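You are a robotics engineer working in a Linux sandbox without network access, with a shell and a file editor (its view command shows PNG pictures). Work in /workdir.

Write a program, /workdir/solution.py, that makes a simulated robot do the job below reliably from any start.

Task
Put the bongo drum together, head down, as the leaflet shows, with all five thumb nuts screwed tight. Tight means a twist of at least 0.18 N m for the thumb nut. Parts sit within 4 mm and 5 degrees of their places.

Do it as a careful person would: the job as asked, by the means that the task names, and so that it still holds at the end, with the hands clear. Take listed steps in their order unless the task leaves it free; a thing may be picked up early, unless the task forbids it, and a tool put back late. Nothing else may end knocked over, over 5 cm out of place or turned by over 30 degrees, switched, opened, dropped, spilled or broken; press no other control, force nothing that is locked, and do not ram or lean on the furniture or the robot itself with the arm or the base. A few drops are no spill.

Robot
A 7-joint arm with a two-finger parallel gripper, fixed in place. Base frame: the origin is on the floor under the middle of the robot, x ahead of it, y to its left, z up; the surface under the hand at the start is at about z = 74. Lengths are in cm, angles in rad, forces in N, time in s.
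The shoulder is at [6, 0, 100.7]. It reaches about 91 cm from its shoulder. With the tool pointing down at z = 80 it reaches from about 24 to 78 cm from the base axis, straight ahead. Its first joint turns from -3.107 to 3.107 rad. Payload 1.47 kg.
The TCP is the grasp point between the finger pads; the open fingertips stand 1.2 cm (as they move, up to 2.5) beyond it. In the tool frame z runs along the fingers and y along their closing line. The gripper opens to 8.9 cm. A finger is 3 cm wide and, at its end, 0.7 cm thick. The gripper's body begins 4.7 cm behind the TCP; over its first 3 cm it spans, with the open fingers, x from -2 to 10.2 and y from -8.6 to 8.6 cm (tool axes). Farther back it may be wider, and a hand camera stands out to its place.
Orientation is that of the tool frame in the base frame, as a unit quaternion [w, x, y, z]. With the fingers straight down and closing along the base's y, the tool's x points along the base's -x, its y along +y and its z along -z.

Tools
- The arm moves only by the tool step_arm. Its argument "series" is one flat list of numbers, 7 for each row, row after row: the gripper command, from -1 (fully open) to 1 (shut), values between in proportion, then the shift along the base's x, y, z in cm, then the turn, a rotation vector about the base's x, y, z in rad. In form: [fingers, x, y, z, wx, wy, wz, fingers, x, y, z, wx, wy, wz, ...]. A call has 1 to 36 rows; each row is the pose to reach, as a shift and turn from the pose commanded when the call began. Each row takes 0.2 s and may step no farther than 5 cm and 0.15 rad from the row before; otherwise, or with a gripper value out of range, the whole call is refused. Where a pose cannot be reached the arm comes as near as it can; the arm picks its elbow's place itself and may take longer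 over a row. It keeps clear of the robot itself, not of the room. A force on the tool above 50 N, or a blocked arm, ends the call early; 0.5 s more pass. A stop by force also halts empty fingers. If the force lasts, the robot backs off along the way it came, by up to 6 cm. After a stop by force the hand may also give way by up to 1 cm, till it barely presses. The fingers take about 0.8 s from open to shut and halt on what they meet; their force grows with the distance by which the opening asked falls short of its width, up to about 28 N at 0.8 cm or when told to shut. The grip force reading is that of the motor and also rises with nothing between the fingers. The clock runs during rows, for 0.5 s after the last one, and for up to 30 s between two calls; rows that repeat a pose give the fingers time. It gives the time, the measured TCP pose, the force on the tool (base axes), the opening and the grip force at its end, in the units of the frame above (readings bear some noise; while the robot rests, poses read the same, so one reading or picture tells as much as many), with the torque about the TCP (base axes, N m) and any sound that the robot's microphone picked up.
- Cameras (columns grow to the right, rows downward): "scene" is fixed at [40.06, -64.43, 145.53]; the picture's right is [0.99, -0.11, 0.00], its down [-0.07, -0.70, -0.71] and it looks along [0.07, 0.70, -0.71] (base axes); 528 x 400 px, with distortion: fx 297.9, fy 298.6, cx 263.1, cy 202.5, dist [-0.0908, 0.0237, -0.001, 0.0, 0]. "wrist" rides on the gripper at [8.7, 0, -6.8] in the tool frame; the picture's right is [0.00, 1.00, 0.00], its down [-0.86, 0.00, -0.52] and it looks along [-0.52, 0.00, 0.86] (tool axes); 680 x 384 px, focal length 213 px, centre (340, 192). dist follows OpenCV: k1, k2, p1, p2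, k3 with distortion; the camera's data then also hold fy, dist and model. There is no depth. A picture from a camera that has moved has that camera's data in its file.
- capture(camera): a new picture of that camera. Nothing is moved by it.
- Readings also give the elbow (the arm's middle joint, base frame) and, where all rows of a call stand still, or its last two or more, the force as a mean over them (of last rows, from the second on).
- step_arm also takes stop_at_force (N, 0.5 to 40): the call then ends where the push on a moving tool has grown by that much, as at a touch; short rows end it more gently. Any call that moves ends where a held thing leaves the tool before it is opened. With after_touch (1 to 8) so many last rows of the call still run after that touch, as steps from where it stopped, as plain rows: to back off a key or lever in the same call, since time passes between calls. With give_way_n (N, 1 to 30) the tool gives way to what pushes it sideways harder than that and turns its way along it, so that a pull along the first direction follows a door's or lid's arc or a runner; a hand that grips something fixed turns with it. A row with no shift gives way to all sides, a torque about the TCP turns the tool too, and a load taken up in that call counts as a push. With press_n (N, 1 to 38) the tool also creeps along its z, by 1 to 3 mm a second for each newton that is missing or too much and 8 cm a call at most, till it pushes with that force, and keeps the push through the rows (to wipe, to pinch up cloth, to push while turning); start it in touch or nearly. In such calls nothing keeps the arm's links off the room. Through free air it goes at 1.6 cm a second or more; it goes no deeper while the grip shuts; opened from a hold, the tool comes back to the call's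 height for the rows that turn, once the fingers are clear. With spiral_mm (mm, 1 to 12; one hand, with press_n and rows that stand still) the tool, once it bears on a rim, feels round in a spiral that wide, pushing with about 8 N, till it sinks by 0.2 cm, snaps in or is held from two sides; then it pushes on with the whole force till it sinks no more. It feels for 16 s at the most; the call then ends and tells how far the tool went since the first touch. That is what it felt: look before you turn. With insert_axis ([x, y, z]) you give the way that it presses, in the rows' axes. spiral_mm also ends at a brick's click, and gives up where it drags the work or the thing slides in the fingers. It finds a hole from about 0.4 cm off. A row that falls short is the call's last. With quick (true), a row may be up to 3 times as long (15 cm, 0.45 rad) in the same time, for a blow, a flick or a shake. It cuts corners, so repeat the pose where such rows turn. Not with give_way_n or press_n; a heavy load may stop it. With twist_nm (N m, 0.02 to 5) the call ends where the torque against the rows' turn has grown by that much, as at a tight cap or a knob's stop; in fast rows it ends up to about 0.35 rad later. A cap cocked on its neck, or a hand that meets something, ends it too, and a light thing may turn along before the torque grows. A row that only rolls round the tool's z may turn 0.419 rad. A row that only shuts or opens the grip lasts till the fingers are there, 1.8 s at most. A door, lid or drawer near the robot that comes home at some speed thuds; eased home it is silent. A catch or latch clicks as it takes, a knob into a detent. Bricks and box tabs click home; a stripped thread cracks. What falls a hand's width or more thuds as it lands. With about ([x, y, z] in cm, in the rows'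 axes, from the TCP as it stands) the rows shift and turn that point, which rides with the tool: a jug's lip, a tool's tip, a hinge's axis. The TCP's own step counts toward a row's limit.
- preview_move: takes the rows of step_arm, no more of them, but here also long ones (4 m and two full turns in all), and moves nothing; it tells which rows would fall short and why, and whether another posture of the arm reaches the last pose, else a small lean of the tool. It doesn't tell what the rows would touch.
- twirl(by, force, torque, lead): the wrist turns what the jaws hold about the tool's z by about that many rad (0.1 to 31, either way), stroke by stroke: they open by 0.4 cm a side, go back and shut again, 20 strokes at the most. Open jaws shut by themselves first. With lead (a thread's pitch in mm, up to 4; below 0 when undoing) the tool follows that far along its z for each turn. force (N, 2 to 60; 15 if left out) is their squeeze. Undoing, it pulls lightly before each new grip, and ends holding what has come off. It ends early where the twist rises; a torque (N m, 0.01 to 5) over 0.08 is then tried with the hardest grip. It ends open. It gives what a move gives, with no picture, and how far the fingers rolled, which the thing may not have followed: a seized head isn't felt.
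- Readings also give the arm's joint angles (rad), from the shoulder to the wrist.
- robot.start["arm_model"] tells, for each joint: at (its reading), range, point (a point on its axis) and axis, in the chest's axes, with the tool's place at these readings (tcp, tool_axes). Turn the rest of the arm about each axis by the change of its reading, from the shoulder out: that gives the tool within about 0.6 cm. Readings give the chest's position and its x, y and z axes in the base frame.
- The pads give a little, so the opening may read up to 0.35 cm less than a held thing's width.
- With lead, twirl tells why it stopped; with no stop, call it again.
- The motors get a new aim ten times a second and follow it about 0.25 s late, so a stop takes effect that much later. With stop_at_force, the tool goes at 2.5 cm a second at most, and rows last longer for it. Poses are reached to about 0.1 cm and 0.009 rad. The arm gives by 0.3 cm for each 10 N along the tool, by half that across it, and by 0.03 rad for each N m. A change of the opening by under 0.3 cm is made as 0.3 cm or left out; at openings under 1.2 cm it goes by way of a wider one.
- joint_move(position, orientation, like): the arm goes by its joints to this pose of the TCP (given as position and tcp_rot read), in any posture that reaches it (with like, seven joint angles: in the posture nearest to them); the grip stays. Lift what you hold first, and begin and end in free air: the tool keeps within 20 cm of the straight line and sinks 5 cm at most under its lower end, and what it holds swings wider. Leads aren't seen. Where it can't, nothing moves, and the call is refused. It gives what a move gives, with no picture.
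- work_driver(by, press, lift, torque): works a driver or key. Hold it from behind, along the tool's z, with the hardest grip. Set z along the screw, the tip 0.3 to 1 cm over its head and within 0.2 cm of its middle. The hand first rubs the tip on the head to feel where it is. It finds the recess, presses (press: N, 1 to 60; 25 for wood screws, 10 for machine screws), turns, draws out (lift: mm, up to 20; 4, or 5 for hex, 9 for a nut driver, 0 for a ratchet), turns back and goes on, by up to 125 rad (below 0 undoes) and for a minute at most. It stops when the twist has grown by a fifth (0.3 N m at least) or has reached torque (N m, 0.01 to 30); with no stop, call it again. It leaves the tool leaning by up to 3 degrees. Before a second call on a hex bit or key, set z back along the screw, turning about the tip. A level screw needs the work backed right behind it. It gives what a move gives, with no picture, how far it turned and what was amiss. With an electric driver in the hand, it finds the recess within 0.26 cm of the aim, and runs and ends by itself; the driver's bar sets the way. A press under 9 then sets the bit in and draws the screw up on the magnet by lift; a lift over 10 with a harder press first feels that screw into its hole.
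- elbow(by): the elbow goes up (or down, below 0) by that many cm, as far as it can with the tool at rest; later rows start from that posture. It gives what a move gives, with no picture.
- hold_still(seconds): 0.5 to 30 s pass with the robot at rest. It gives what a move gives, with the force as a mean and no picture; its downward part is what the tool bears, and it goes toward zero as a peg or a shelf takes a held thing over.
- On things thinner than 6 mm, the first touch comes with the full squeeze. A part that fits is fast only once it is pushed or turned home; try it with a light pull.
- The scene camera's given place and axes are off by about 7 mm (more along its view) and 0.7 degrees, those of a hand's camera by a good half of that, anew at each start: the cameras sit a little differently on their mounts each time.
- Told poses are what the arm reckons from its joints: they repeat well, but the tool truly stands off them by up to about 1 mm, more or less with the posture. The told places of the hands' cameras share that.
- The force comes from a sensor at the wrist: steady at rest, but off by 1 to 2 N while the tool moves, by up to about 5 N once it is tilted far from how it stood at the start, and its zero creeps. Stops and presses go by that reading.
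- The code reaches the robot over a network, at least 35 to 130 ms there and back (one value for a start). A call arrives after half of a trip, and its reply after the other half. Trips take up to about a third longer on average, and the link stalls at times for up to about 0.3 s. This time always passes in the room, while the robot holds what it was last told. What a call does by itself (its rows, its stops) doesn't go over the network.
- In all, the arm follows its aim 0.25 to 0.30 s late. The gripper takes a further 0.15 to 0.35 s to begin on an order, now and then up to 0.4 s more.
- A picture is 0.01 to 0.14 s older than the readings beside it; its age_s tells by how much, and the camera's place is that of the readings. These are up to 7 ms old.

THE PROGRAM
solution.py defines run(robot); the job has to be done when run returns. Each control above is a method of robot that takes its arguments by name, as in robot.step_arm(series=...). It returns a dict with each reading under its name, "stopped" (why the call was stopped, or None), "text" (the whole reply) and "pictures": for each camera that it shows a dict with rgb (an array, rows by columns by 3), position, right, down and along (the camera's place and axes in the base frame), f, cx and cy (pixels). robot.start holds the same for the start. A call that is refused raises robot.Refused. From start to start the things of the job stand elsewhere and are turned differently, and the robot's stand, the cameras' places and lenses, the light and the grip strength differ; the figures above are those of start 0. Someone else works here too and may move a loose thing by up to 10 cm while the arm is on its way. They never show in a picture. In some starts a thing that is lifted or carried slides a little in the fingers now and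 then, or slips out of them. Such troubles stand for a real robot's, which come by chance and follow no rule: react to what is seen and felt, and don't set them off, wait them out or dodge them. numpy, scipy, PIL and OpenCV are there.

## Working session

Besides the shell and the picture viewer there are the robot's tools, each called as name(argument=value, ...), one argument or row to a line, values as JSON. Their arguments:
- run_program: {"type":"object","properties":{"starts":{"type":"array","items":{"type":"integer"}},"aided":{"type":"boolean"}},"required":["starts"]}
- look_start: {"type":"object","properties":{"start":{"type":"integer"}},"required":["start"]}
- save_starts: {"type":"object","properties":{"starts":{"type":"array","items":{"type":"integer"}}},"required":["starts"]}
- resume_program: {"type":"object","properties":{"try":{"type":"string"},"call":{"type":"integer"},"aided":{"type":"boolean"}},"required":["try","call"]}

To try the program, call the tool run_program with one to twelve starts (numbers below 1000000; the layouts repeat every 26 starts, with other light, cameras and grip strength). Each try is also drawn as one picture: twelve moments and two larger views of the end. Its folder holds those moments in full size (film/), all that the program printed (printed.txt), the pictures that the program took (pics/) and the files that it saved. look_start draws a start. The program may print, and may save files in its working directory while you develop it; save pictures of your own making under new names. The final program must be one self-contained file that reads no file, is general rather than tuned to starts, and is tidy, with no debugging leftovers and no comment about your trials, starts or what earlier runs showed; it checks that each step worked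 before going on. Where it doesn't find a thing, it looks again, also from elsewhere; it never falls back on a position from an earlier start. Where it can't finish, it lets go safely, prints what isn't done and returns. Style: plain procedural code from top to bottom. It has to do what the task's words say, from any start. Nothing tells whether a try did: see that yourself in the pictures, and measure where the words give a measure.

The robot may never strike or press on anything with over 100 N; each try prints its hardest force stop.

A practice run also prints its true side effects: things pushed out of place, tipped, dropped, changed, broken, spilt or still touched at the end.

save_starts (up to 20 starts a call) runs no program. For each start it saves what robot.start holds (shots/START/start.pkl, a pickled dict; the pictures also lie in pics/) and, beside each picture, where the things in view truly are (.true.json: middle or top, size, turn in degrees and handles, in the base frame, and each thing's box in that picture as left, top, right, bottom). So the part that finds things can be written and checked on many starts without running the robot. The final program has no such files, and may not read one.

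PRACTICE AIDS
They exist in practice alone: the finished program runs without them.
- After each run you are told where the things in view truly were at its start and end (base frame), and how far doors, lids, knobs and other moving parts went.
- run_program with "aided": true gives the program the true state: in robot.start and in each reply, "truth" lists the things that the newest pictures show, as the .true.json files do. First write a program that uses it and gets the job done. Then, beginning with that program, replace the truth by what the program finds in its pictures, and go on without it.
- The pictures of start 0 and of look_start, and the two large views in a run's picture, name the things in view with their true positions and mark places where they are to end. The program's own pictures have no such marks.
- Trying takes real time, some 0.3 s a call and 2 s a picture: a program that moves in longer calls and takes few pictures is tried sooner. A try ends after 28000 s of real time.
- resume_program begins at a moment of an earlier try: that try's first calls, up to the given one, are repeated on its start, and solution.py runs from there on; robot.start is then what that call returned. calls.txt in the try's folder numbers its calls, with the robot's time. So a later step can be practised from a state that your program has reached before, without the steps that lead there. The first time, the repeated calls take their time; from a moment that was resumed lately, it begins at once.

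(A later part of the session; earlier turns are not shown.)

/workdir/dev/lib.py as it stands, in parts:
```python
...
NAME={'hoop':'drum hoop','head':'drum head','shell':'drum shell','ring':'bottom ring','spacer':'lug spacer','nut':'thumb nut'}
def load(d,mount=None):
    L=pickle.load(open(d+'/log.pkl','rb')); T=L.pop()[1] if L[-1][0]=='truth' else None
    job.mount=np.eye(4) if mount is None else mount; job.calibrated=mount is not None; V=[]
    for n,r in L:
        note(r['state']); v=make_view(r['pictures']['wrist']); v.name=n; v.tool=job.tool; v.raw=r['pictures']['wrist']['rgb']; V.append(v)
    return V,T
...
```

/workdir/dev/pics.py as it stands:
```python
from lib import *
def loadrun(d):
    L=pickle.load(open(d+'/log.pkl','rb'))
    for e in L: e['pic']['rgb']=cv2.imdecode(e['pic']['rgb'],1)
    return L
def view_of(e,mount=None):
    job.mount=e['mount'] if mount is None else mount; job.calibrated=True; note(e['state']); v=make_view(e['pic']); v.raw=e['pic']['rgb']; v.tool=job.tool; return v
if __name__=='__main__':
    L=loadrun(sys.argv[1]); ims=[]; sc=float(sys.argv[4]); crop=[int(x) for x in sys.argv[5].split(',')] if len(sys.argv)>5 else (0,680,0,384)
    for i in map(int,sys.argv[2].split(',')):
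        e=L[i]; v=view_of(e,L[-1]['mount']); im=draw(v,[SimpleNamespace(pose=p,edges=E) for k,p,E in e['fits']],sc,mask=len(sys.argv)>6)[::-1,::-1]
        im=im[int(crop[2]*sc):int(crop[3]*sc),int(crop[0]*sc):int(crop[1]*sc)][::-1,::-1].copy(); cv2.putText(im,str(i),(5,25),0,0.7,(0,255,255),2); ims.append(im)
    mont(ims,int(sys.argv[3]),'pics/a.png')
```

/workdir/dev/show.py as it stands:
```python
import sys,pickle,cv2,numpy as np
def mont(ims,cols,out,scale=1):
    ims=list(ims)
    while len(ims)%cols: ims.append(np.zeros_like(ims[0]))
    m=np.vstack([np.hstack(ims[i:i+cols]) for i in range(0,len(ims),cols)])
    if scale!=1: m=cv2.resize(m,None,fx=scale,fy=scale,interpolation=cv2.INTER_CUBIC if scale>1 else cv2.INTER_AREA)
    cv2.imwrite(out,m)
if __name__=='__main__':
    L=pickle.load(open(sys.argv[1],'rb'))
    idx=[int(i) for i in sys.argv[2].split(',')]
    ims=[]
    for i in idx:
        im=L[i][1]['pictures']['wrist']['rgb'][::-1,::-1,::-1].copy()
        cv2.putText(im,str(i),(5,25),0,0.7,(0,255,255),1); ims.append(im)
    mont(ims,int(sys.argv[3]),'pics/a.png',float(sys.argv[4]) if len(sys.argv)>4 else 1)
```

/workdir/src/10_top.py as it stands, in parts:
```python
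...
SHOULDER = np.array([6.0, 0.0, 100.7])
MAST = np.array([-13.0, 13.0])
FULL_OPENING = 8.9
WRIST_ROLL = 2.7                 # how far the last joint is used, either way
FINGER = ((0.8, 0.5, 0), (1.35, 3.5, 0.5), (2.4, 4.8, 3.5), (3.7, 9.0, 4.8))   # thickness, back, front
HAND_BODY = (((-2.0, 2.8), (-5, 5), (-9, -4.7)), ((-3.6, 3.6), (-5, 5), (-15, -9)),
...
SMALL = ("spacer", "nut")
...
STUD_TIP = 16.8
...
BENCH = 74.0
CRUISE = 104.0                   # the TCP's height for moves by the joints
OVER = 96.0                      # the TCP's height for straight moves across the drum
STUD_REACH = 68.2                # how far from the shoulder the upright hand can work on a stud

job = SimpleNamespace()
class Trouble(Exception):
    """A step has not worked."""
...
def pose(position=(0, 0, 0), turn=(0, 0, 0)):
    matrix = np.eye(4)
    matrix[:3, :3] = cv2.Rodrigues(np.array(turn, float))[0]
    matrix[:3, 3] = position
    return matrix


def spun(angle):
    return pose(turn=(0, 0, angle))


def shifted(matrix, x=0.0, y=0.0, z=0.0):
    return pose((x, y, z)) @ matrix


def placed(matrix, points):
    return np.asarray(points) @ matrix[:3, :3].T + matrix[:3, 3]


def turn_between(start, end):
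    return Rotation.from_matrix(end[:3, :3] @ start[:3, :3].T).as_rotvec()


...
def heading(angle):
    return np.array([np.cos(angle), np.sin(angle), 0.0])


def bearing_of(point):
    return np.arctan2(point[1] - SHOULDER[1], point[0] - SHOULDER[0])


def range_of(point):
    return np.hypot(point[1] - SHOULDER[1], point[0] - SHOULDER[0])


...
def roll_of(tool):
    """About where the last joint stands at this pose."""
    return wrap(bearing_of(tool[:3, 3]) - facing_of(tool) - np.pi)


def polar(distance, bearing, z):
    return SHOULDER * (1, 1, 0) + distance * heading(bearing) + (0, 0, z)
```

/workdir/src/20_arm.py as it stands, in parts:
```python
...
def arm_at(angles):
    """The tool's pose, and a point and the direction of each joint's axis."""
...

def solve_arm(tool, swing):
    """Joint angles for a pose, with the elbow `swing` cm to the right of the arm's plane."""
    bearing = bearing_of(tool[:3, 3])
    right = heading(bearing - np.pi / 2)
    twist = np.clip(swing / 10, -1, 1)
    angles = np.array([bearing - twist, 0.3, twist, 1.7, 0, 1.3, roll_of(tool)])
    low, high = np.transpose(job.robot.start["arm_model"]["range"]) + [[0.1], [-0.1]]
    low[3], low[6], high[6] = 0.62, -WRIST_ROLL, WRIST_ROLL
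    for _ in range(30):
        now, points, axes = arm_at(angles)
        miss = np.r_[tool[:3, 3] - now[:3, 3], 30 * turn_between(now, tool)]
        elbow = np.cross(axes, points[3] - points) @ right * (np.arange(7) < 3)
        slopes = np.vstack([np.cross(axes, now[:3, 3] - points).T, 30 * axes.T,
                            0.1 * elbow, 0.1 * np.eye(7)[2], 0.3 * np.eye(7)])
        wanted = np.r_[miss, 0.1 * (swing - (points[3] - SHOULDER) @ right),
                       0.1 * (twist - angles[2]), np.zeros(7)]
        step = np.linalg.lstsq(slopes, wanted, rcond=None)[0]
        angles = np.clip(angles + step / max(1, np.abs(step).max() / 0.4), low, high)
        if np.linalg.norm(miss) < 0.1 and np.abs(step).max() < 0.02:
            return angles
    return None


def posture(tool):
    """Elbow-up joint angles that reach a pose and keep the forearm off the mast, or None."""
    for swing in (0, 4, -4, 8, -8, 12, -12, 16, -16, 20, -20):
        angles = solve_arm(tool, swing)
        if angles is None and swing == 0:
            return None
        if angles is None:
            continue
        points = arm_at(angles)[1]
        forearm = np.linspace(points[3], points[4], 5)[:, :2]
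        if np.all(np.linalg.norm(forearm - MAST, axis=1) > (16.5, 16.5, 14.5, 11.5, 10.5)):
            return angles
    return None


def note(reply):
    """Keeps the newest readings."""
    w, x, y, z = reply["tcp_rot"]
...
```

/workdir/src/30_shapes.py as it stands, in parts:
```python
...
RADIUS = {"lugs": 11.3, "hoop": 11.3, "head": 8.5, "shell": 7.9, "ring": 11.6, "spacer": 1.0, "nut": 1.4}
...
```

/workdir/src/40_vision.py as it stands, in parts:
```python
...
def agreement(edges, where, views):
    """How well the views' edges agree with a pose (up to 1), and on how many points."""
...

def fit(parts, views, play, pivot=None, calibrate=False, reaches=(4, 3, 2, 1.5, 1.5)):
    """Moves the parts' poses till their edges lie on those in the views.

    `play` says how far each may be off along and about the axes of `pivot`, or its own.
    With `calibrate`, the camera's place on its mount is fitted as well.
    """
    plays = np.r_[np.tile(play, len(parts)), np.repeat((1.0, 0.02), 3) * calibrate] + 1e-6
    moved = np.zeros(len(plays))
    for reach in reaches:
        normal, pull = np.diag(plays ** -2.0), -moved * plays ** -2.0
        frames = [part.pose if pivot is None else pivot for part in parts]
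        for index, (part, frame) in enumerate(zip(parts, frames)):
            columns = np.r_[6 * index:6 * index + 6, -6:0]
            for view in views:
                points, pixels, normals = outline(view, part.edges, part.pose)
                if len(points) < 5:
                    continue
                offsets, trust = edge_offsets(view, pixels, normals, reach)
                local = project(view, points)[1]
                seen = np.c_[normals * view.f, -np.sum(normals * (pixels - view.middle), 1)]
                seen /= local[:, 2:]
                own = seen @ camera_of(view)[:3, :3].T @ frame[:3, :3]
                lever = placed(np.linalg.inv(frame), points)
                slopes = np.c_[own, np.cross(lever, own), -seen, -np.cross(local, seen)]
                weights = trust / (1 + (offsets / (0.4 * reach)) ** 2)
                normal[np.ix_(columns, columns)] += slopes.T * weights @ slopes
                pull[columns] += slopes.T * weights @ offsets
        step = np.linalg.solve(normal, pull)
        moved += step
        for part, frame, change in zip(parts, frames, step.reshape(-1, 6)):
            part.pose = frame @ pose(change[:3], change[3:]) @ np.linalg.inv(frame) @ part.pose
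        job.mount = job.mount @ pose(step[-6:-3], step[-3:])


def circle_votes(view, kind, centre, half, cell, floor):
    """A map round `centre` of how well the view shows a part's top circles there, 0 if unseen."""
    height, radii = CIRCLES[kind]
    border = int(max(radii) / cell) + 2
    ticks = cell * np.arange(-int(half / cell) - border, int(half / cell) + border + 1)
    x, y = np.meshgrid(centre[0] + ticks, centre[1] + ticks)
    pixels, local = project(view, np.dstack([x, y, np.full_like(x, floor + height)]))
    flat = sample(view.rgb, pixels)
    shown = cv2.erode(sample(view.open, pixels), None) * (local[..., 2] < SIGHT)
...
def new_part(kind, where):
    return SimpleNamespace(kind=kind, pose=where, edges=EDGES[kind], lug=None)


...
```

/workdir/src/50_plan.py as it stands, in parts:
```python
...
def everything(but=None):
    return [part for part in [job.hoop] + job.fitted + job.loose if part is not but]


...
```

```bash
cd /workdir && cp -r src src_v1 && python - <<'E'
import re
p='src/20_arm.py'; s=open(p).read()
head=s[:s.index('def solve_arm')]
new='''def solve_arm(tool, swing):
    """Joint angles for a pose, with the elbow `swing` cm to the right of the arm's plane."""
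    bearing = bearing_of(tool[:3, 3])
    right = heading(bearing - np.pi / 2)
    twist = np.clip(swing / 10, -1, 1)
    angles = np.array([bearing - twist, 0.3, twist, 1.7, 0, 1.3, roll_of(tool)])
    for _ in range(30):
        now, points, axes = arm_at(angles)
        miss = np.r_[tool[:3, 3] - now[:3, 3], 30 * turn_between(now, tool)]
        elbow = np.cross(axes, points[3] - points) @ right * (np.arange(7) < 3)
        slopes = np.vstack([np.cross(axes, now[:3, 3] - points).T, 30 * axes.T,
                            0.1 * elbow, 0.1 * np.eye(7)[2], 0.3 * np.eye(7)])
        wanted = np.r_[miss, 0.1 * (swing - (points[3] - SHOULDER) @ right),
                       0.1 * (twist - angles[2]), np.zeros(7)]
        step = np.linalg.lstsq(slopes, wanted, rcond=None)[0]
        angles = np.clip(angles + step / max(1, np.abs(step).max() / 0.4), *JOINT_RANGE)
        if np.linalg.norm(miss) < 0.1 and np.abs(step).max() < 0.02:
            return angles
    return None


def mast_gap(angles):
    """How near the upper arm and the forearm come to the mast."""
    points = arm_at(angles)[1]
    limbs = np.linspace(points[[1, 3]], points[[3, 4]], 9)
    return np.linalg.norm(limbs[..., :2] - MAST, axis=-1).min()


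def posture(*tools):
    """Joint angles for the first pose, with an elbow that is off the mast at all of them; or None."""
    for swing in (0, 4, -4, 8, -8, 12, -12, 16, -16, 20, -20):
        postures = [solve_arm(tool, swing) for tool in tools]
        if all(angles is not None for angles in postures):
            if min(map(mast_gap, postures)) > 11.5:
                return postures[0]
        elif swing == 0:
            break
    return None


def within_reach(tool):
    """The pose itself, or one moved towards the arm's middle range till it can be reached."""
    inward = heading(bearing_of(tool[:3, 3])) * np.sign(45 - range_of(tool[:3, 3]))
    for distance in range(0, 24, 2):
        if posture(shifted(tool, *distance * inward)) is not None:
            return shifted(tool, *distance * inward)
    return None


def note(reply):
    """Keeps the newest readings, and notices when a held part has gone."""
    w, x, y, z = reply["tcp_rot"]
    job.tool = pose(reply["position"], Rotation.from_quat([x, y, z, w]).as_rotvec())
    job.angles, job.width = np.array(reply["joint angles"]), reply["gripper_width"]
    if job.held and job.width < job.held.width - 0.4:
        part, job.held, job.doubtful = job.held, None, job.tool[:3, 3]
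        raise Trouble(f"the {part.kind} has slipped from the fingers")
    return reply


def run_rows(rows, **options):
    """Runs rows of (shift, turn) with the present grip."""
    series = [float(value) for row in rows for value in (job.grip, *row)]
    return note(job.robot.step_arm(series=series, **options))


def set_fingers(opening):
    job.grip = 1 - 2 * opening / FULL_OPENING
    run_rows([np.zeros(6)])


def move(goal, pace=4.0, **options):
    """Goes straight to a pose, at most `pace` cm a row, and comes to rest there."""
    way = np.r_[(goal - job.tool)[:3, 3], turn_between(job.tool, goal)]
    count = int(max(np.linalg.norm(way[:3]) / pace, np.linalg.norm(way[3:]) / 0.13)) + 1
    count = min(count, 35)
    run_rows([way * min(row / count, 1) for row in range(1, count + 2)], **options)


def travel(goal, **options):
    """Goes straight through free air, and checks that the tool got there."""
    move(goal, **options)
    if np.linalg.norm((goal - job.tool)[:3, 3]) > 1.0:
        raise Trouble("the hand didn't get to its place")


def underside():
    """Points on the underside of the held part, or between the fingertips; in the tool frame."""
    if job.held:
        return placed(job.hold, [RADIUS[job.held.kind] * heading(angle) for angle in np.arange(8) * np.pi / 4])
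    return np.array([(0, 0, 2.5)])


def waypoints(goal, count):
    """Poses on an arc round the robot, on the way to a goal, along which the wrist doesn't wind up."""
    middle = underside().mean(0)
    swing = bearing_of(goal[:3, 3]) - bearing_of(job.tool[:3, 3]) - roll_of(goal) + roll_of(job.tool)
    tilt = turn_between(job.tool, spun(-swing) @ goal)
    start, end = (np.array([range_of(point), bearing_of(point), point[2]])
                  for point in (placed(job.tool, middle), placed(goal, middle)))
    tools = []
    for share in np.arange(1, count) / count:
        distance, bearing, z = start + share * (end - start)
        tool = spun(share * swing) @ pose(turn=share * tilt) @ job.tool
        tool[:3, 3] = polar(max(distance, 36), bearing, z) - tool[:3, :3] @ middle
        tools.append(within_reach(tool))
    return [tool for tool in tools if tool is not None]


def is_direct(start, end):
    """Whether the joints can go straight between two postures: no sagging, no wide swing, no mast."""
    way = np.linspace(start, end, 7)
    tracks = np.array([placed(arm_at(angles)[0], underside()) for angles in way])
    middles, lowest = tracks.mean(1), tracks[..., 2].min(1)
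    stray = np.linalg.norm(middles - np.linspace(middles[0], middles[-1], 7), axis=1).max()
    return stray < 5 and lowest.min() > lowest[[0, -1]].min() - 0.6 and min(map(mast_gap, way)) > 9.5


def cross(goal, *later):
    """Goes by the joints, over the parts, to a pose; in a posture that suits the later poses too."""
    last = posture(goal, *later)
    if last is None:
        raise Trouble("a pose is out of reach")
    for count in (1, 2, 3, 4, 6):
        tools = waypoints(goal, count)
        postures = [posture(tool) for tool in tools] + [last]
        if all(map(is_direct, [job.angles] + postures, postures)):
            break
    for tool, angles in zip(tools + [goal], postures):
        x, y, z, w = Rotation.from_matrix(tool[:3, :3]).as_quat().tolist()
        try:
            note(job.robot.joint_move(position=tool[:3, 3].tolist(), orientation=[w, x, y, z],
                                      like=angles.tolist()))
        except job.robot.Refused:
            move(tool, pace=3.0)
        if np.linalg.norm((tool - job.tool)[:3, 3]) > 1.0:
            raise Trouble("the hand didn't get to its place")


def rise(height=OVER):
    """Takes the hand up, till it's over everything."""
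    if job.tool[2, 3] < height - 0.5:
        if job.tool[2, 3] < OVER - 6:
            move(shifted(job.tool, z=4.0))
        above = shifted(job.tool, z=height - job.tool[2, 3])
        move(above if within_reach(above) is None else within_reach(above))
'''
open(p,'w').write(head+new)
E
grep -n "twirl\|joint" runs/013_start*/out.txt | grep -i "joint.*held\|REFUSED" | head; grep -h " joint " runs/013_start9/out.txt | head -24 | cut -c1-150
```

```text
runs/013_start15/out.txt:70:58 joint_move REFUSED it found no way there; nothing moved
runs/013_start15/out.txt:72:60 joint_move REFUSED it found no way there; nothing moved
runs/013_start15/out.txt:74:62 joint_move REFUSED it found no way there; nothing moved
runs/013_start15/out.txt:76:64 joint_move REFUSED it found no way there; nothing moved
runs/013_start15/out.txt:78:66 joint_move REFUSED it found no way there; nothing moved
runs/013_start15/out.txt:80:68 joint_move REFUSED it found no way there; nothing moved
runs/013_start15/out.txt:83:71 joint_move REFUSED it found no way there; nothing moved
runs/013_start19/out.txt:365:274 joint_move REFUSED it found no way there; nothing moved
runs/013_start19/out.txt:367:276 joint_move REFUSED it found no way there; nothing moved
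runs/013_start19/out.txt:369:278 joint_move REFUSED it found no way there; nothing moved
1 joint survey>sweep>swing_to  t 5.2 [-2.01, -45.26, 106.01] F [0.6, -0.3, -0.1] T [0.04, 0.1, 0.0] w 8.88 q3 -0.161  
3 joint survey>sweep>swing_to  t 7.3 [17.77, -44.47, 105.95] F [0.7, 0.5, -0.2] T [-0.09, 0.1, 0.01] w 8.88 q3 0.014  
5 joint survey>sweep>swing_to  t 8.9 [35.52, -35.2, 106.05] F [0.3, -0.2, 0.1] T [0.03, 0.05, 0.0] w 8.88 q3 -0.023  
7 joint survey>sweep>swing_to  t 11.1 [47.69, -19.52, 105.96] F [0.6, 0.1, 0.0] T [-0.02, 0.1, 0.01] w 8.88 q3 0.178  
9 joint survey>sweep>swing_to  t 12.7 [51.98, 0.02, 106.0] F [0.3, 0.5, 0.1] T [-0.08, 0.03, 0.0] w 8.88 q3 0.024  
11 joint survey>sweep>swing_to  t 14.9 [47.73, 19.29, 106.01] F [0.2, -0.4, 0.0] T [0.05, 0.03, -0.01] w 8.88 q3 0.035  
13 joint survey>sweep>swing_to  t 16.4 [35.61, 35.11, 106.02] F [0.2, -0.3, 0.0] T [0.04, 0.04, 0.0] w 8.88 q3 0.033  
15 joint survey>sweep>swing_to  t 18.7 [17.94, 44.41, 105.99] F [0.3, -0.2, 0.4] T [0.02, 0.04, 0.0] w 8.88 q3 0.042  
17 joint survey>sweep>swing_to  t 21.0 [-1.82, 45.35, 106.01] F [0.8, 0.1, 0.0] T [-0.03, 0.11, 0.0] w 8.88 q3 0.051  
19 joint survey>sweep>swing_to  t 26.0 [-16.8, 48.97, 106.0] F [1.0, -0.4, -0.2] T [0.05, 0.15, 0.0] w 8.88 q3 1.15  
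21 joint survey>sweep>swing_to  t 28.3 [6.05, 54.03, 106.05] F [1.0, -0.5, -0.3] T [0.07, 0.14, -0.01] w 8.88 q3 -0.03  
23 joint survey>sweep>swing_to  t 30.4 [28.73, 48.93, 106.0] F [0.3, 0.2, -0.2] T [-0.02, 0.05, 0.0] w 8.88 q3 -0.035  
25 joint survey>sweep>swing_to  t 31.9 [47.32, 34.67, 106.05] F [0.9, -0.4, 0.1] T [0.04, 0.13, -0.02] w 8.88 q3 0.014  
27 joint survey>sweep>swing_to  t 33.5 [58.1, 13.84, 106.02] F [0.7, -0.3, -0.1] T [0.04, 0.1, -0.01] w 8.88 q3 0.002  
29 joint survey>sweep>swing_to  t 35.7 [59.16, -9.32, 105.98] F [0.5, -0.4, -0.1] T [0.06, 0.07, -0.01] w 8.88 q3 -0.005  
31 joint survey>sweep>swing_to  t 37.1 [50.21, -30.92, 106.0] F [0.6, -0.3, 0.2] T [0.04, 0.09, 0.0] w 8.88 q3 -0.026  
33 joint survey>sweep>swing_to  t 38.6 [32.9, -46.73, 105.99] F [1.0, 0.0, -0.2] T [0.0, 0.14, -0.01] w 8.88 q3 -0.023  
37 joint iews_round>travel>swing_to  t 49.7 [24.07, 51.9, 96.03] F [0.3, -0.3, -0.1] T [0.04, 0.05, -0.01] w 8.88 q3 -0.017  
44 joint iews_round>travel>swing_to  t 61.8 [24.06, 51.96, 95.94] F [0.7, -0.5, 0.2] T [0.08, 0.11, -0.01] w 8.88 q3 0.017  
73 joint iews_round>travel>swing_to  t 119.5 [24.02, 52.08, 96.05] F [0.6, 0.1, 0.0] T [-0.03, 0.09, -0.01] w 1.89 q3 -0.021  
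86 joint carry_over>travel>swing_to  t 135.1 [-9.99, 60.61, 104.06] F [0.5, -0.4, -3.2] T [-0.06, 0.18, -0.02] w 1.2 q3 0.529  
88 joint carry_over>travel>swing_to  t 139.4 [18.67, 49.73, 103.92] F [0.5, -0.9, -3.6] T [0.06, 0.23, -0.02] w 1.2 q3 0.037  
103 joint iews_round>travel>swing_to  t 166.7 [23.89, 52.12, 95.95] F [0.5, -0.5, 0.1] T [0.07, 0.07, -0.02] w 2.05 q3 0.012  
107 joint e>close_on>travel>swing_to  t 174.1 [54.35, 57.81, 95.94] F [0.6, -0.6, -0.2] T [0.08, 0.1, 0.02] w 3.96 q3 -0.12  
```

```bash
cd /workdir && python - <<'E'
p='src/10_top.py'; s=open(p).read()
s=s.replace('''MAST = np.array([-13.0, 13.0])
FULL_OPENING = 8.9
WRIST_ROLL = 2.7                 # how far the last joint is used, either way
''','''MAST = np.array([-9.0, 15.0])    # the upright post on the robot's stand
FULL_OPENING = 8.9
JOINT_RANGE = np.transpose([(-2.95, 2.95), (-1.9, 1.9), (-2.9, 2.9), (0.62, 2.75), (-2.9, 2.9), (0.3, 3.0),
                            (-2.7, 2.7)])   # as far as they are used
''')
s=s.replace('''CRUISE = 104.0                   # the TCP's height for moves by the joints
OVER = 96.0                      # the TCP's height for straight moves across the drum
''','''CRUISE = 106.0                   # the TCP's height for looking over the bench
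OVER = 96.0                      # the TCP's height for moves across the drum
CARRY = BENCH + STUD_TIP + 2.5   # the same for a held part's underside
''')
open(p,'w').write(s)
p='src/40_vision.py'; s=open(p).read()
s=s.replace('''def fit(parts, views, play, pivot=None, calibrate=False, reaches=(4, 3, 2, 1.5, 1.5)):
    """Moves the parts' poses till their edges lie on those in the views.

    `play` says how far each may be off along and about the axes of `pivot`, or its own.
    With `calibrate`, the camera's place on its mount is fitted as well.
    """
    plays = np.r_[np.tile(play, len(parts)), np.repeat((1.0, 0.02), 3) * calibrate] + 1e-6
    moved = np.zeros(len(plays))
    for reach in reaches:
        normal, pull = np.diag(plays ** -2.0), -moved * plays ** -2.0
        frames = [part.pose if pivot is None else pivot for part in parts]
        for index, (part, frame) in enumerate(zip(parts, frames)):
''','''def fit(parts, views, play, pivot=None, calibrate=False, reaches=(4, 3, 2, 1.5, 1.5), first=0.0):
    """Moves the parts' poses till their edges lie on those in the views. Gives the move, in plays.

    `play` says how far each may be off along and about the axes of `pivot`, or its own, and
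    `first` by how many plays to move it first. With `calibrate`, the camera's place on its mount
    is fitted as well.
    """
    plays = np.r_[np.tile(play, len(parts)), np.repeat((1.0, 0.02), 3) * calibrate] + 1e-6
    moved, step = np.zeros(len(plays)), plays * first
    for reach in (*reaches, None):
        moved += step
        frames = [part.pose if pivot is None else pivot for part in parts]
        for part, frame, change in zip(parts, frames, step.reshape(-1, 6)):
            part.pose = frame @ pose(change[:3], change[3:]) @ np.linalg.inv(frame) @ part.pose
        job.mount = job.mount @ pose(step[-6:-3], step[-3:]) if calibrate else job.mount
        if reach is None:
            return moved / plays
        normal, pull = np.diag(plays ** -2.0), -moved * plays ** -2.0
        for index, (part, frame) in enumerate(zip(parts, frames)):
''')
s=s.replace('''        step = np.linalg.solve(normal, pull)
        moved += step
        for part, frame, change in zip(parts, frames, step.reshape(-1, 6)):
            part.pose = frame @ pose(change[:3], change[3:]) @ np.linalg.inv(frame) @ part.pose
        job.mount = job.mount @ pose(step[-6:-3], step[-3:])
''','''        step = np.linalg.solve(normal, pull)


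def fit_widely(part, views, play, pivot=None, tries=30):
    """Fits a part from many first guesses within its play, and keeps the best. Gives its agreement."""
    before, results = part.pose, []
    guesses = np.random.default_rng(0).normal(size=(tries, 12)) * np.linspace(0, 1.5, tries)[:, None]
    for guess in guesses:
        part.pose = before
        moved = fit([part], views, play, pivot, first=guess)
        score = agreement(part.edges, part.pose, views)[0]
        results.append((score - 0.004 * moved @ moved, score, part.pose))
    _, score, part.pose = max(results, key=lambda result: result[0])
    return score
''')
open(p,'w').write(s)
E
cat > dev/t15.py <<'E'
# in-hand fits: old vs wide, against truth
from pics import *
H={'head':0.95,'shell':6.25,'ring':0.9,'spacer':0.45,'nut':0.75}
kinds=sys.argv[1].split(',')
for d in sys.argv[2:]:
    L=pickle.load(open(d+'/log.pkl','rb')); print(d); prev=None
    for i,e in enumerate(L):
        if not(e['held'] and e['fits'] and e['truth'] and e['held'][0] in kinds): continue
        e['pic']['rgb']=cv2.imdecode(e['pic']['rgb'],1); v=view_of(e); k=e['held'][0]
        hold=e['held'][1] if 'take' in e['where'] or prev is None else prev
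        p=new_part(k,job.tool@hold); t0=time.time()
        play=(0.3, 0.01, 0.03, 0.003, 0.03, 0.003) if k in SMALL else (0.3, 0.1, 0.3, 0.05, 0.05, 0.05)
        sc=fit_widely(p,[v],play,job.tool@pose((0,0,2))); prev=np.linalg.inv(job.tool)@p.pose; t0=time.time()-t0
        T=[t for t in e['truth'] if t['name']==NAME[k]]
        if not T: continue
        out=''
        for P in (e['fits'][0][1],p.pose):
            c=placed(P,(0,0,H[k])); t=min(T,key=lambda t:np.linalg.norm(t['centre']-c)); err=job.tool[:3,:3].T@(c-t['centre'])
            if k=='ring': a=np.radians(t['yaw']+90); err=job.tool[:3,:3].T@(c-t['centre']+1.03*heading(a))
            out+=' | err %s tilt %.1f ag %.2f'%(err.round(2),np.degrees(np.arccos(P[2,2])),agreement(p.edges,P,[v])[0])
        print('  ',i,k,e['where'][-26:-16],'w',job.width,'tilt',t['tilt'],out,'%.1fs'%t0)
E
python dev/t15.py head,shell,ring runs/013_start{11,4,9,19} 2>&1 | cut -c1-170
```

```text
runs/013_start11
   23 head fetch>take w 0.61 tilt 0  | err [-0.07 -0.07  0.  ] tilt 0.0 ag 0.79 | err [-0.07 -0.07  0.01] tilt 0.0 ag 0.79 0.1s
   24 head rt>line_up w 0.61 tilt 1  | err [-0.04  0.05 -0.04] tilt 0.3 ag 0.83 | err [-0.04  0.05 -0.04] tilt 0.3 ag 0.83 0.1s
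   25 head r>set_down w 0.61 tilt 0  | err [-0.13 -0.04 -0.02] tilt 0.3 ag 0.79 | err [-0.13 -0.05 -0.01] tilt 0.2 ag 0.79 0.1s
   35 head fetch>take w 0.61 tilt 0  | err [-0.11 -0.05 -0.06] tilt 0.1 ag 0.81 | err [-0.11 -0.05 -0.05] tilt 0.1 ag 0.81 0.1s
   36 head rt>line_up w 0.53 tilt 4  | err [ 0.2   0.07 -1.16] tilt 3.5 ag 0.47 | err [ 0.05 -0.02 -0.21] tilt 3.8 ag 0.43 0.1s
   37 head rt>line_up w 0.53 tilt 2  | err [ 0.24  0.17 -1.25] tilt 0.7 ag 0.54 | err [-0.09  0.01  0.24] tilt 4.3 ag 0.61 0.1s
   38 head to>line_up w 0.53 tilt 2  | err [ 0.21  0.09 -0.75] tilt 0.4 ag 0.36 | err [-0.13 -0.02 -0.04] tilt 1.7 ag 0.89 0.1s
   39 head to>line_up w 0.53 tilt 0  | err [ 0.24  0.23 -1.33] tilt 0.9 ag 0.58 | err [-0.14  0.06 -0.05] tilt 0.2 ag 0.89 0.1s
   40 head to>line_up w 0.57 tilt 2  | err [ 0.25  0.15 -1.33] tilt 0.6 ag 0.57 | err [-0.11 -0.01 -0.09] tilt 1.9 ag 0.90 0.1s
   41 head r>set_down w 0.57 tilt 3  | err [ 0.28  0.14 -1.3 ] tilt 2.5 ag 0.51 | err [-0.15 -0.03 -0.  ] tilt 2.7 ag 0.80 0.1s
   42 head r>set_down w 0.57 tilt 1  | err [ 0.32  0.17 -1.39] tilt 1.3 ag 0.53 | err [-0.12  0.02  0.02] tilt 1.2 ag 0.80 0.1s
   43 head r>set_down w 0.53 tilt 1  | err [ 0.29  0.17 -1.35] tilt 1.1 ag 0.53 | err [-0.17 -0.01  0.08] tilt 1.4 ag 0.81 0.1s
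   44 head r>set_down w 0.53 tilt 0  | err [ 0.35  0.15 -1.39] tilt 0.7 ag 0.49 | err [-0.08 -0.01 -0.06] tilt 2.1 ag 0.80 0.1s
runs/013_start4
   23 head fetch>take w 0.64 tilt 0  | err [-0.04  0.04  0.1 ] tilt 1.2 ag 0.77 | err [-0.03  0.11 -0.08] tilt 0.2 ag 0.83 0.1s
   24 head rt>line_up w 0.64 tilt 1  | err [ 0.01 -0.01  0.08] tilt 0.5 ag 0.78 | err [ 0.02  0.05 -0.07] tilt 1.0 ag 0.81 0.1s
   25 head rt>line_up w 0.64 tilt 1  | err [ 0.01  0.09 -0.08] tilt 0.7 ag 0.82 | err [ 0.01  0.1  -0.09] tilt 0.7 ag 0.82 0.1s
   31 shell fetch>take w 1.2 tilt 0  | err [-0.02  0.12 -0.09] tilt 0.9 ag 0.68 | err [-0.02  0.13 -0.09] tilt 0.8 ag 0.69 0.1s
   32 shell rt>line_up w 1.2 tilt 1  | err [-0.05  0.11 -0.09] tilt 0.3 ag 0.72 | err [-0.11  0.14 -0.05] tilt 0.4 ag 0.74 0.1s
   33 shell rt>line_up w 1.2 tilt 0  | err [ 0.04  0.04 -0.07] tilt 0.2 ag 0.72 | err [ 0.02  0.05 -0.06] tilt 0.2 ag 0.73 0.1s
   39 ring fetch>take w 1.84 tilt 0  | err [ 0.06  0.08 -0.09] tilt 0.1 ag 0.83 | err [ 0.06  0.08 -0.09] tilt 0.1 ag 0.83 0.1s
   40 ring rt>line_up w 1.84 tilt 0  | err [ 0.14  0.01 -0.41] tilt 2.5 ag 0.33 | err [ 0.07  0.11 -0.2 ] tilt 0.4 ag 0.63 0.1s
   41 ring rt>line_up w 1.84 tilt 2  | err [ 0.22 -0.06 -0.29] tilt 1.8 ag 0.39 | err [ 0.05  0.03 -0.17] tilt 2.3 ag 0.82 0.1s
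   42 ring to>line_up w 1.84 tilt 2  | err [ 0.08  0.04 -0.14] tilt 1.8 ag 0.54 | err [0.01 0.17 0.02] tilt 2.7 ag 0.40 0.1s
runs/013_start9
   23 head fetch>take w 0.69 tilt 0  | err [ 0.01 -0.01 -0.  ] tilt 0.5 ag 0.73 | err [-0.   -0.01  0.1 ] tilt 1.3 ag 0.83 0.1s
   24 head rt>line_up w 0.64 tilt 2  | err [-0.04 -0.11 -0.12] tilt 1.3 ag 0.67 | err [-0.05 -0.11 -0.11] tilt 1.6 ag 0.78 0.1s
   25 head rt>line_up w 0.64 tilt 0  | err [ 0.03 -0.08 -0.13] tilt 0.3 ag 0.84 | err [ 0.04 -0.08 -0.14] tilt 0.3 ag 0.84 0.1s
   31 shell fetch>take w 1.2 tilt 0  | err [ 0.16 -0.23  0.06] tilt 1.8 ag 0.41 | err [ 0.22 -0.1  -0.09] tilt 0.5 ag 0.54 0.1s
   32 shell rt>line_up w 1.2 tilt 2  | err [ 0.12 -0.06 -0.12] tilt 1.5 ag 0.76 | err [ 0.12 -0.05 -0.11] tilt 1.6 ag 0.75 0.1s
   33 shell rt>line_up w 1.2 tilt 0  | err [ 0.13 -0.05 -0.05] tilt 0.2 ag 0.73 | err [ 0.14 -0.05 -0.05] tilt 0.4 ag 0.73 0.1s
   39 ring fetch>take w 1.89 tilt 0  | err [ 0.27  0.06 -0.04] tilt 2.5 ag 0.43 | err [ 0.06 -0.06 -0.13] tilt 0.2 ag 0.84 0.1s
   40 ring rt>line_up w 1.89 tilt 2  | err [ 0.33  0.12 -0.04] tilt 0.1 ag 0.44 | err [ 0.13  0.01 -0.12] tilt 2.7 ag 0.83 0.1s
   41 ring rt>line_up w 1.89 tilt 3  | err [ 0.25  0.14 -0.  ] tilt 0.3 ag 0.44 | err [ 0.05  0.02 -0.08] tilt 3.0 ag 0.84 0.1s
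   42 ring to>line_up w 1.91 tilt 1  | err [ 0.22  0.1  -0.04] tilt 1.2 ag 0.42 | err [ 0.04 -0.04 -0.09] tilt 1.4 ag 0.82 0.1s
runs/013_start19
   28 head fetch>take w 0.64 tilt 0  | err [-0.02  0.04 -0.05] tilt 0.2 ag 0.78 | err [-0.02  0.04 -0.05] tilt 0.2 ag 0.78 0.1s
   29 head rt>line_up w 0.64 tilt 0  | err [-0.01  0.02 -0.04] tilt 0.3 ag 0.76 | err [-0.01  0.02 -0.04] tilt 0.3 ag 0.76 0.1s
   30 head rt>line_up w 0.64 tilt 1  | err [-0.01  0.08  0.01] tilt 0.4 ag 0.73 | err [-0.01  0.08  0.01] tilt 0.4 ag 0.73 0.1s
   31 head to>line_up w 0.64 tilt 0  | err [ 0.    0.07 -0.06] tilt 0.3 ag 0.75 | err [ 0.    0.07 -0.06] tilt 0.3 ag 0.75 0.1s
   37 shell fetch>take w 1.2 tilt 1  | err [-0.03  0.04  0.01] tilt 1.3 ag 0.74 | err [-0.06  0.05  0.02] tilt 1.1 ag 0.74 0.1s
   38 shell rt>line_up w 1.2 tilt 1  | err [ 0.03  0.07 -0.01] tilt 0.3 ag 0.68 | err [-0.02  0.11  0.03] tilt 0.2 ag 0.71 0.1s
   39 shell r>set_down w 1.2 tilt 0  | err [-0.04  0.09 -0.05] tilt 0.1 ag 0.69 | err [-0.1   0.11 -0.03] tilt 0.2 ag 0.72 0.1s
   40 shell r>set_down w 1.2 tilt 1  | err [ 0.03  0.36 -0.46] tilt 1.8 ag 0.32 | err [ 0.09 -0.   -0.06] tilt 2.6 ag 0.43 0.1s
   50 shell fetch>take w 1.2 tilt 1  | err [0.03 0.03 0.01] tilt 1.2 ag 0.74 | err [0.04 0.03 0.  ] tilt 1.2 ag 0.73 0.1s
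   51 shell rt>line_up w 1.2 tilt 1  | err [ 0.02  0.03 -0.06] tilt 0.1 ag 0.75 | err [ 0.02  0.03 -0.06] tilt 0.1 ag 0.75 0.1s
   52 shell rt>line_up w 1.2 tilt 1  | err [0.07 0.04 0.02] tilt 0.1 ag 0.75 | err [0.03 0.06 0.04] tilt 0.1 ag 0.76 0.1s
   58 ring fetch>take w 1.88 tilt 0  | err [ 0.    0.03 -0.02] tilt 0.3 ag 0.84 | err [-0.01  0.04 -0.02] tilt 0.2 ag 0.83 0.2s
   59 ring rt>line_up w 1.88 tilt 0  | err [ 0.06  0.01 -0.  ] tilt 0.2 ag 0.86 | err [ 0.06  0.01 -0.  ] tilt 0.2 ag 0.86 0.1s
   60 ring rt>line_up w 1.88 tilt 0  | err [ 0.02  0.05 -0.04] tilt 0.1 ag 0.84 | err [ 0.01  0.05 -0.04] tilt 0.1 ag 0.84 0.1s
```

```bash
cd /workdir && sed -i 's/pivot=None, tries=30/pivot=None, tries=200/' src/40_vision.py && python dev/t15.py head,shell,ring runs/013_start* 2>&1 | awk '/^runs/{print;next} {split($0,a,"|"); n=split(a[3],b,"ag "); if (b[2]+0<0.72) print a[1] "|" a[3]}' | cut -c1-170;  python dev/t15.py spacer,nut runs/013_start{1,13} 2>&1 | cut -c1-170 | head -50
```

```text
runs/013_start1
runs/013_start11
runs/013_start13
   42 ring to>line_up w 1.84 tilt 0  | err [ 0.03  0.14 -0.1 ] tilt 0.1 ag 0.68 1.0s
runs/013_start15
runs/013_start16
   42 ring to>line_up w 1.85 tilt 0  | err [-0.11  0.09  0.01] tilt 0.3 ag 0.66 0.9s
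runs/013_start19
   38 shell rt>line_up w 1.2 tilt 1  | err [-0.02  0.1   0.02] tilt 0.2 ag 0.71 0.5s
runs/013_start4
   31 shell fetch>take w 1.2 tilt 0  | err [-0.03  0.13 -0.09] tilt 0.8 ag 0.71 0.5s
runs/013_start7
runs/013_start8
runs/013_start9
runs/013_start1
   47 spacer fetch>take w 2.0 tilt 0  | err [-0.01  0.05  0.04] tilt 0.0 ag 0.56 | err [-0.03  0.05  0.04] tilt 0.6 ag 0.59 0.5s
   48 spacer ud>line_up w 2.0 tilt 0  | err [-0.04 -0.02 -0.01] tilt 0.3 ag 0.56 | err [-0.04 -0.02 -0.01] tilt 0.6 ag 0.56 0.5s
   51 spacer fetch>take w 2.0 tilt 0  | err [-0.03  0.03 -0.01] tilt 0.4 ag 0.47 | err [-0.06  0.02 -0.01] tilt 0.1 ag 0.49 0.5s
   52 spacer ud>line_up w 2.0 tilt 0  | err [-0.05  0.06  0.06] tilt 0.3 ag 0.65 | err [-0.04  0.06  0.04] tilt 0.4 ag 0.65 0.5s
   55 spacer fetch>take w 1.96 tilt 0  | err [-0.    0.02  0.01] tilt 0.1 ag 0.64 | err [-0.02  0.02  0.01] tilt 0.4 ag 0.65 0.5s
   56 spacer ud>line_up w 1.96 tilt 0  | err [-0.02 -0.03 -0.05] tilt 0.1 ag 0.71 | err [-0.05 -0.03 -0.05] tilt 0.1 ag 0.71 0.5s
   59 spacer fetch>take w 2.0 tilt 0  | err [-0.07  0.03  0.01] tilt 0.4 ag 0.65 | err [-0.07  0.03  0.01] tilt 0.4 ag 0.65 0.5s
   60 spacer ud>line_up w 2.0 tilt 0  | err [-0.01  0.07 -0.02] tilt 0.2 ag 0.66 | err [-0.01  0.07 -0.01] tilt 0.4 ag 0.66 0.5s
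   61 spacer to>line_up w 2.0 tilt 2  | err [ 0.   -0.03 -0.05] tilt 1.0 ag 0.58 | err [-0.03 -0.02 -0.02] tilt 1.0 ag 0.59 0.6s
   64 spacer fetch>take w 1.93 tilt 0  | err [-0.02  0.02  0.03] tilt 0.3 ag 0.60 | err [-0.05  0.02  0.03] tilt 0.5 ag 0.61 0.5s
   65 spacer ud>line_up w 1.93 tilt 0  | err [-0.01 -0.01 -0.  ] tilt 0.3 ag 0.48 | err [-0.05 -0.02  0.  ] tilt 0.3 ag 0.53 0.4s
   66 spacer to>line_up w 1.93 tilt 2  | err [-0.04 -0.03  0.04] tilt 1.2 ag 0.40 | err [-0.15 -0.03  0.05] tilt 0.9 ag 0.43 0.5s
   69 nut fetch>take w 2.72 tilt 0  | err [-0.    0.04  0.  ] tilt 0.5 ag 0.88 | err [-0.    0.04  0.01] tilt 0.6 ag 0.88 0.5s
   70 nut ud>line_up w 2.72 tilt 0  | err [-0.03  0.01 -0.07] tilt 0.7 ag 0.76 | err [-0.05  0.02 -0.05] tilt 0.8 ag 0.77 0.5s
   73 nut fetch>take w 2.68 tilt 0  | err [ 0.01  0.07 -0.07] tilt 0.7 ag 0.88 | err [ 0.01  0.07 -0.07] tilt 0.6 ag 0.89 0.5s
   74 nut ud>line_up w 2.68 tilt 1  | err [-0.06  0.03 -0.01] tilt 0.7 ag 0.76 | err [-0.09  0.03  0.01] tilt 0.7 ag 0.77 0.5s
   77 nut fetch>take w 2.75 tilt 0  | err [0.05 0.04 0.  ] tilt 0.7 ag 0.89 | err [ 0.06  0.04 -0.01] tilt 0.6 ag 0.89 0.5s
   78 nut ud>line_up w 2.75 tilt 1  | err [-0.    0.01 -0.03] tilt 0.9 ag 0.85 | err [-0.04  0.01 -0.01] tilt 0.6 ag 0.86 0.5s
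   79 nut to>line_up w 2.75 tilt 0  | err [-0.02  0.05 -0.01] tilt 1.0 ag 0.84 | err [-0.06  0.05  0.01] tilt 0.9 ag 0.84 0.5s
   82 nut fetch>take w 2.81 tilt 0  | err [-0.06  0.03 -0.05] tilt 0.6 ag 0.86 | err [-0.07  0.03 -0.04] tilt 0.6 ag 0.86 0.4s
   83 nut ud>line_up w 2.81 tilt 1  | err [-0.04 -0.   -0.07] tilt 1.1 ag 0.80 | err [-0.04 -0.   -0.07] tilt 1.1 ag 0.80 0.6s
   84 nut to>line_up w 2.81 tilt 0  | err [-0.03 -0.04 -0.08] tilt 0.8 ag 0.77 | err [-0.06 -0.04 -0.07] tilt 0.6 ag 0.77 0.5s
   87 nut fetch>take w 2.56 tilt 0  | err [-0.15  0.04 -0.05] tilt 0.7 ag 0.87 | err [-0.16  0.04 -0.05] tilt 0.7 ag 0.87 0.5s
   88 nut ud>line_up w 2.56 tilt 1  | err [-0.1  -0.02  0.02] tilt 0.9 ag 0.82 | err [-0.12 -0.02  0.03] tilt 0.9 ag 0.83 0.5s
runs/013_start13
   47 spacer fetch>take w 1.97 tilt 0  | err [-0.02  0.08 -0.02] tilt 0.3 ag 0.50 | err [-0.02  0.08 -0.03] tilt 0.0 ag 0.51 0.6s
   48 spacer ud>line_up w 1.97 tilt 0  | err [-0.12  0.06  0.05] tilt 0.4 ag 0.32 | err [-0.18  0.06  0.06] tilt 0.3 ag 0.42 0.5s
   49 spacer to>line_up w 1.97 tilt 2  | err [-0.02  0.09  0.05] tilt 0.4 ag 0.46 | err [-0.14  0.09  0.06] tilt 0.2 ag 0.46 0.5s
   52 spacer fetch>take w 1.92 tilt 0  | err [-0.06  0.06  0.01] tilt 0.2 ag 0.30 | err [-0.07  0.06  0.01] tilt 0.3 ag 0.31 0.4s
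   53 spacer h>set_down w 1.92 tilt 0  | err [-0.06  0.05  0.03] tilt 0.4 ag 0.49 | err [-0.06  0.05  0.02] tilt 0.3 ag 0.49 0.4s
   55 spacer fetch>take w 1.97 tilt 0  | err [-0.    0.13  0.03] tilt 0.2 ag 0.55 | err [-0.01  0.13  0.03] tilt 0.2 ag 0.55 0.5s
   56 spacer ud>line_up w 1.97 tilt 1  | err [-0.08  0.1  -0.02] tilt 0.3 ag 0.63 | err [-0.11  0.1  -0.02] tilt 0.1 ag 0.63 0.5s
   57 spacer to>line_up w 1.97 tilt 1  | err [-0.08  0.12  0.  ] tilt 0.6 ag 0.63 | err [-0.09  0.12  0.01] tilt 0.7 ag 0.63 0.5s
   60 spacer fetch>take w 1.84 tilt 0  | err [-0.09  0.1  -0.05] tilt 0.1 ag 0.45 | err [-0.14  0.1  -0.03] tilt 0.1 ag 0.45 0.5s
   61 spacer h>set_down w 1.84 tilt 0  | err [-0.07  0.05 -0.05] tilt 0.3 ag 0.48 | err [-0.07  0.05 -0.03] tilt 0.2 ag 0.49 0.5s
   63 spacer fetch>take w 1.84 tilt 1  | err [-0.02  0.07 -0.03] tilt 0.5 ag 0.48 | err [-0.04  0.06 -0.02] tilt 0.5 ag 0.48 0.5s
   64 spacer ud>line_up w 1.84 tilt 0  | err [0.02 0.09 0.01] tilt 0.6 ag 0.49 | err [-0.08  0.09  0.01] tilt 0.2 ag 0.59 0.5s
   67 spacer fetch>take w 1.92 tilt 0  | err [ 0.01  0.03 -0.08] tilt 0.1 ag 0.60 | err [-0.03  0.03 -0.09] tilt 0.1 ag 0.61 0.4s
   68 spacer h>set_down w 1.89 tilt 0  | err [-0.05  0.12 -0.02] tilt 0.5 ag 0.69 | err [-0.05  0.11 -0.01] tilt 0.3 ag 0.68 0.4s
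   70 spacer fetch>take w 1.84 tilt 0  | err [-0.02  0.11  0.02] tilt 0.0 ag 0.53 | err [-0.05  0.11  0.02] tilt 0.2 ag 0.55 0.4s
   71 spacer ud>line_up w 1.84 tilt 0  | err [-0.04  0.12  0.01] tilt 0.3 ag 0.57 | err [-0.07  0.12  0.02] tilt 0.5 ag 0.60 0.5s
   72 spacer to>line_up w 1.84 tilt 0  | err [-0.    0.12  0.04] tilt 0.3 ag 0.73 | err [-0.04  0.12  0.05] tilt 0.5 ag 0.73 0.5s
   75 spacer fetch>take w 1.92 tilt 0  | err [-0.06  0.05  0.04] tilt 0.1 ag 0.57 | err [-0.12  0.05  0.04] tilt 0.2 ag 0.60 0.5s
   76 spacer ud>line_up w 1.92 tilt 0  | err [-0.13  0.1  -0.02] tilt 0.4 ag 0.64 | err [-0.17  0.09 -0.01] tilt 0.7 ag 0.66 0.5s
   77 spacer to>line_up w 1.89 tilt 3  | err [-0.    0.1  -0.01] tilt 1.9 ag 0.59 | err [-0.04  0.1   0.01] tilt 1.9 ag 0.60 0.5s
   80 nut fetch>take w 2.59 tilt 0  | err [-0.08  0.02 -0.04] tilt 1.4 ag 0.88 | err [-0.09  0.02 -0.03] tilt 1.1 ag 0.88 0.5s
   81 nut ud>line_up w 2.59 tilt 1  | err [-0.13  0.15  0.05] tilt 0.4 ag 0.70 | err [-0.12  0.15  0.05] tilt 0.5 ag 0.72 0.5s
   82 nut to>line_up w 2.59 tilt 1  | err [-0.05  0.08  0.05] tilt 0.2 ag 0.72 | err [-0.03  0.08  0.03] tilt 0.2 ag 0.72 0.4s
   85 nut fetch>take w 2.73 tilt 0  | err [-0.05  0.14 -0.03] tilt 0.4 ag 0.82 | err [-0.04  0.14 -0.04] tilt 0.4 ag 0.82 0.4s
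```

```bash
cd /workdir && cat > dev/slide.py <<'E'
from lib import *
H={'head':0.95,'shell':6.25,'ring':0.9,'spacer':0.45,'nut':0.75}
for d in sys.argv[1:]:
    L=pickle.load(open(d+'/log.pkl','rb')); prev=None
    for i,e in enumerate(L):
        if not(e['held'] and e['truth']): continue
        k=e['held'][0]; e['state'].setdefault('joint angles',[0]*7); note(e['state']); c=placed(job.tool@e['held'][1],(0,0,H[k]))
        T=[t for t in e['truth'] if t['name']==NAME[k]]
        if not T: continue
        t=min(T,key=lambda t:np.linalg.norm(t['centre']-c)); ctr=np.array(t['centre'])-(1.03*heading(np.radians(t['yaw']+90)) if k=='ring' else 0); h=placed(np.linalg.inv(job.tool),ctr)
        if 'take' not in e['where'] and prev is not None and 'onto' not in e['where'] and (np.linalg.norm(h-prev)>0.25): print(d[5:],i,e['n'],k,e['where'][-26:-16],'moved',(h-prev).round(2),'tilt',t['tilt'],'w',job.width)
        prev=h
E
python dev/slide.py runs/013_start* runs/01[012]_*
```

```text
013_start11 36 100 head rt>line_up moved [-0.25  0.01  0.76] tilt 4 w 0.53
013_start19 40 118 shell r>set_down moved [ 0.01 -0.07  0.58] tilt 1 w 1.2
013_start4 40 113 ring rt>line_up moved [-0.04 -0.01  0.56] tilt 0 w 1.84
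013_start9 24 59 head rt>line_up moved [0.06 0.1  0.3 ] tilt 2 w 0.64Traceback (most recent call last):
  File "/workdir/dev/slide.py", line 6, in <module>
    if not(e['held'] and e['truth']): continue
           ~^^^^^^^^
TypeError: tuple indices must be integers or slices, not str
```

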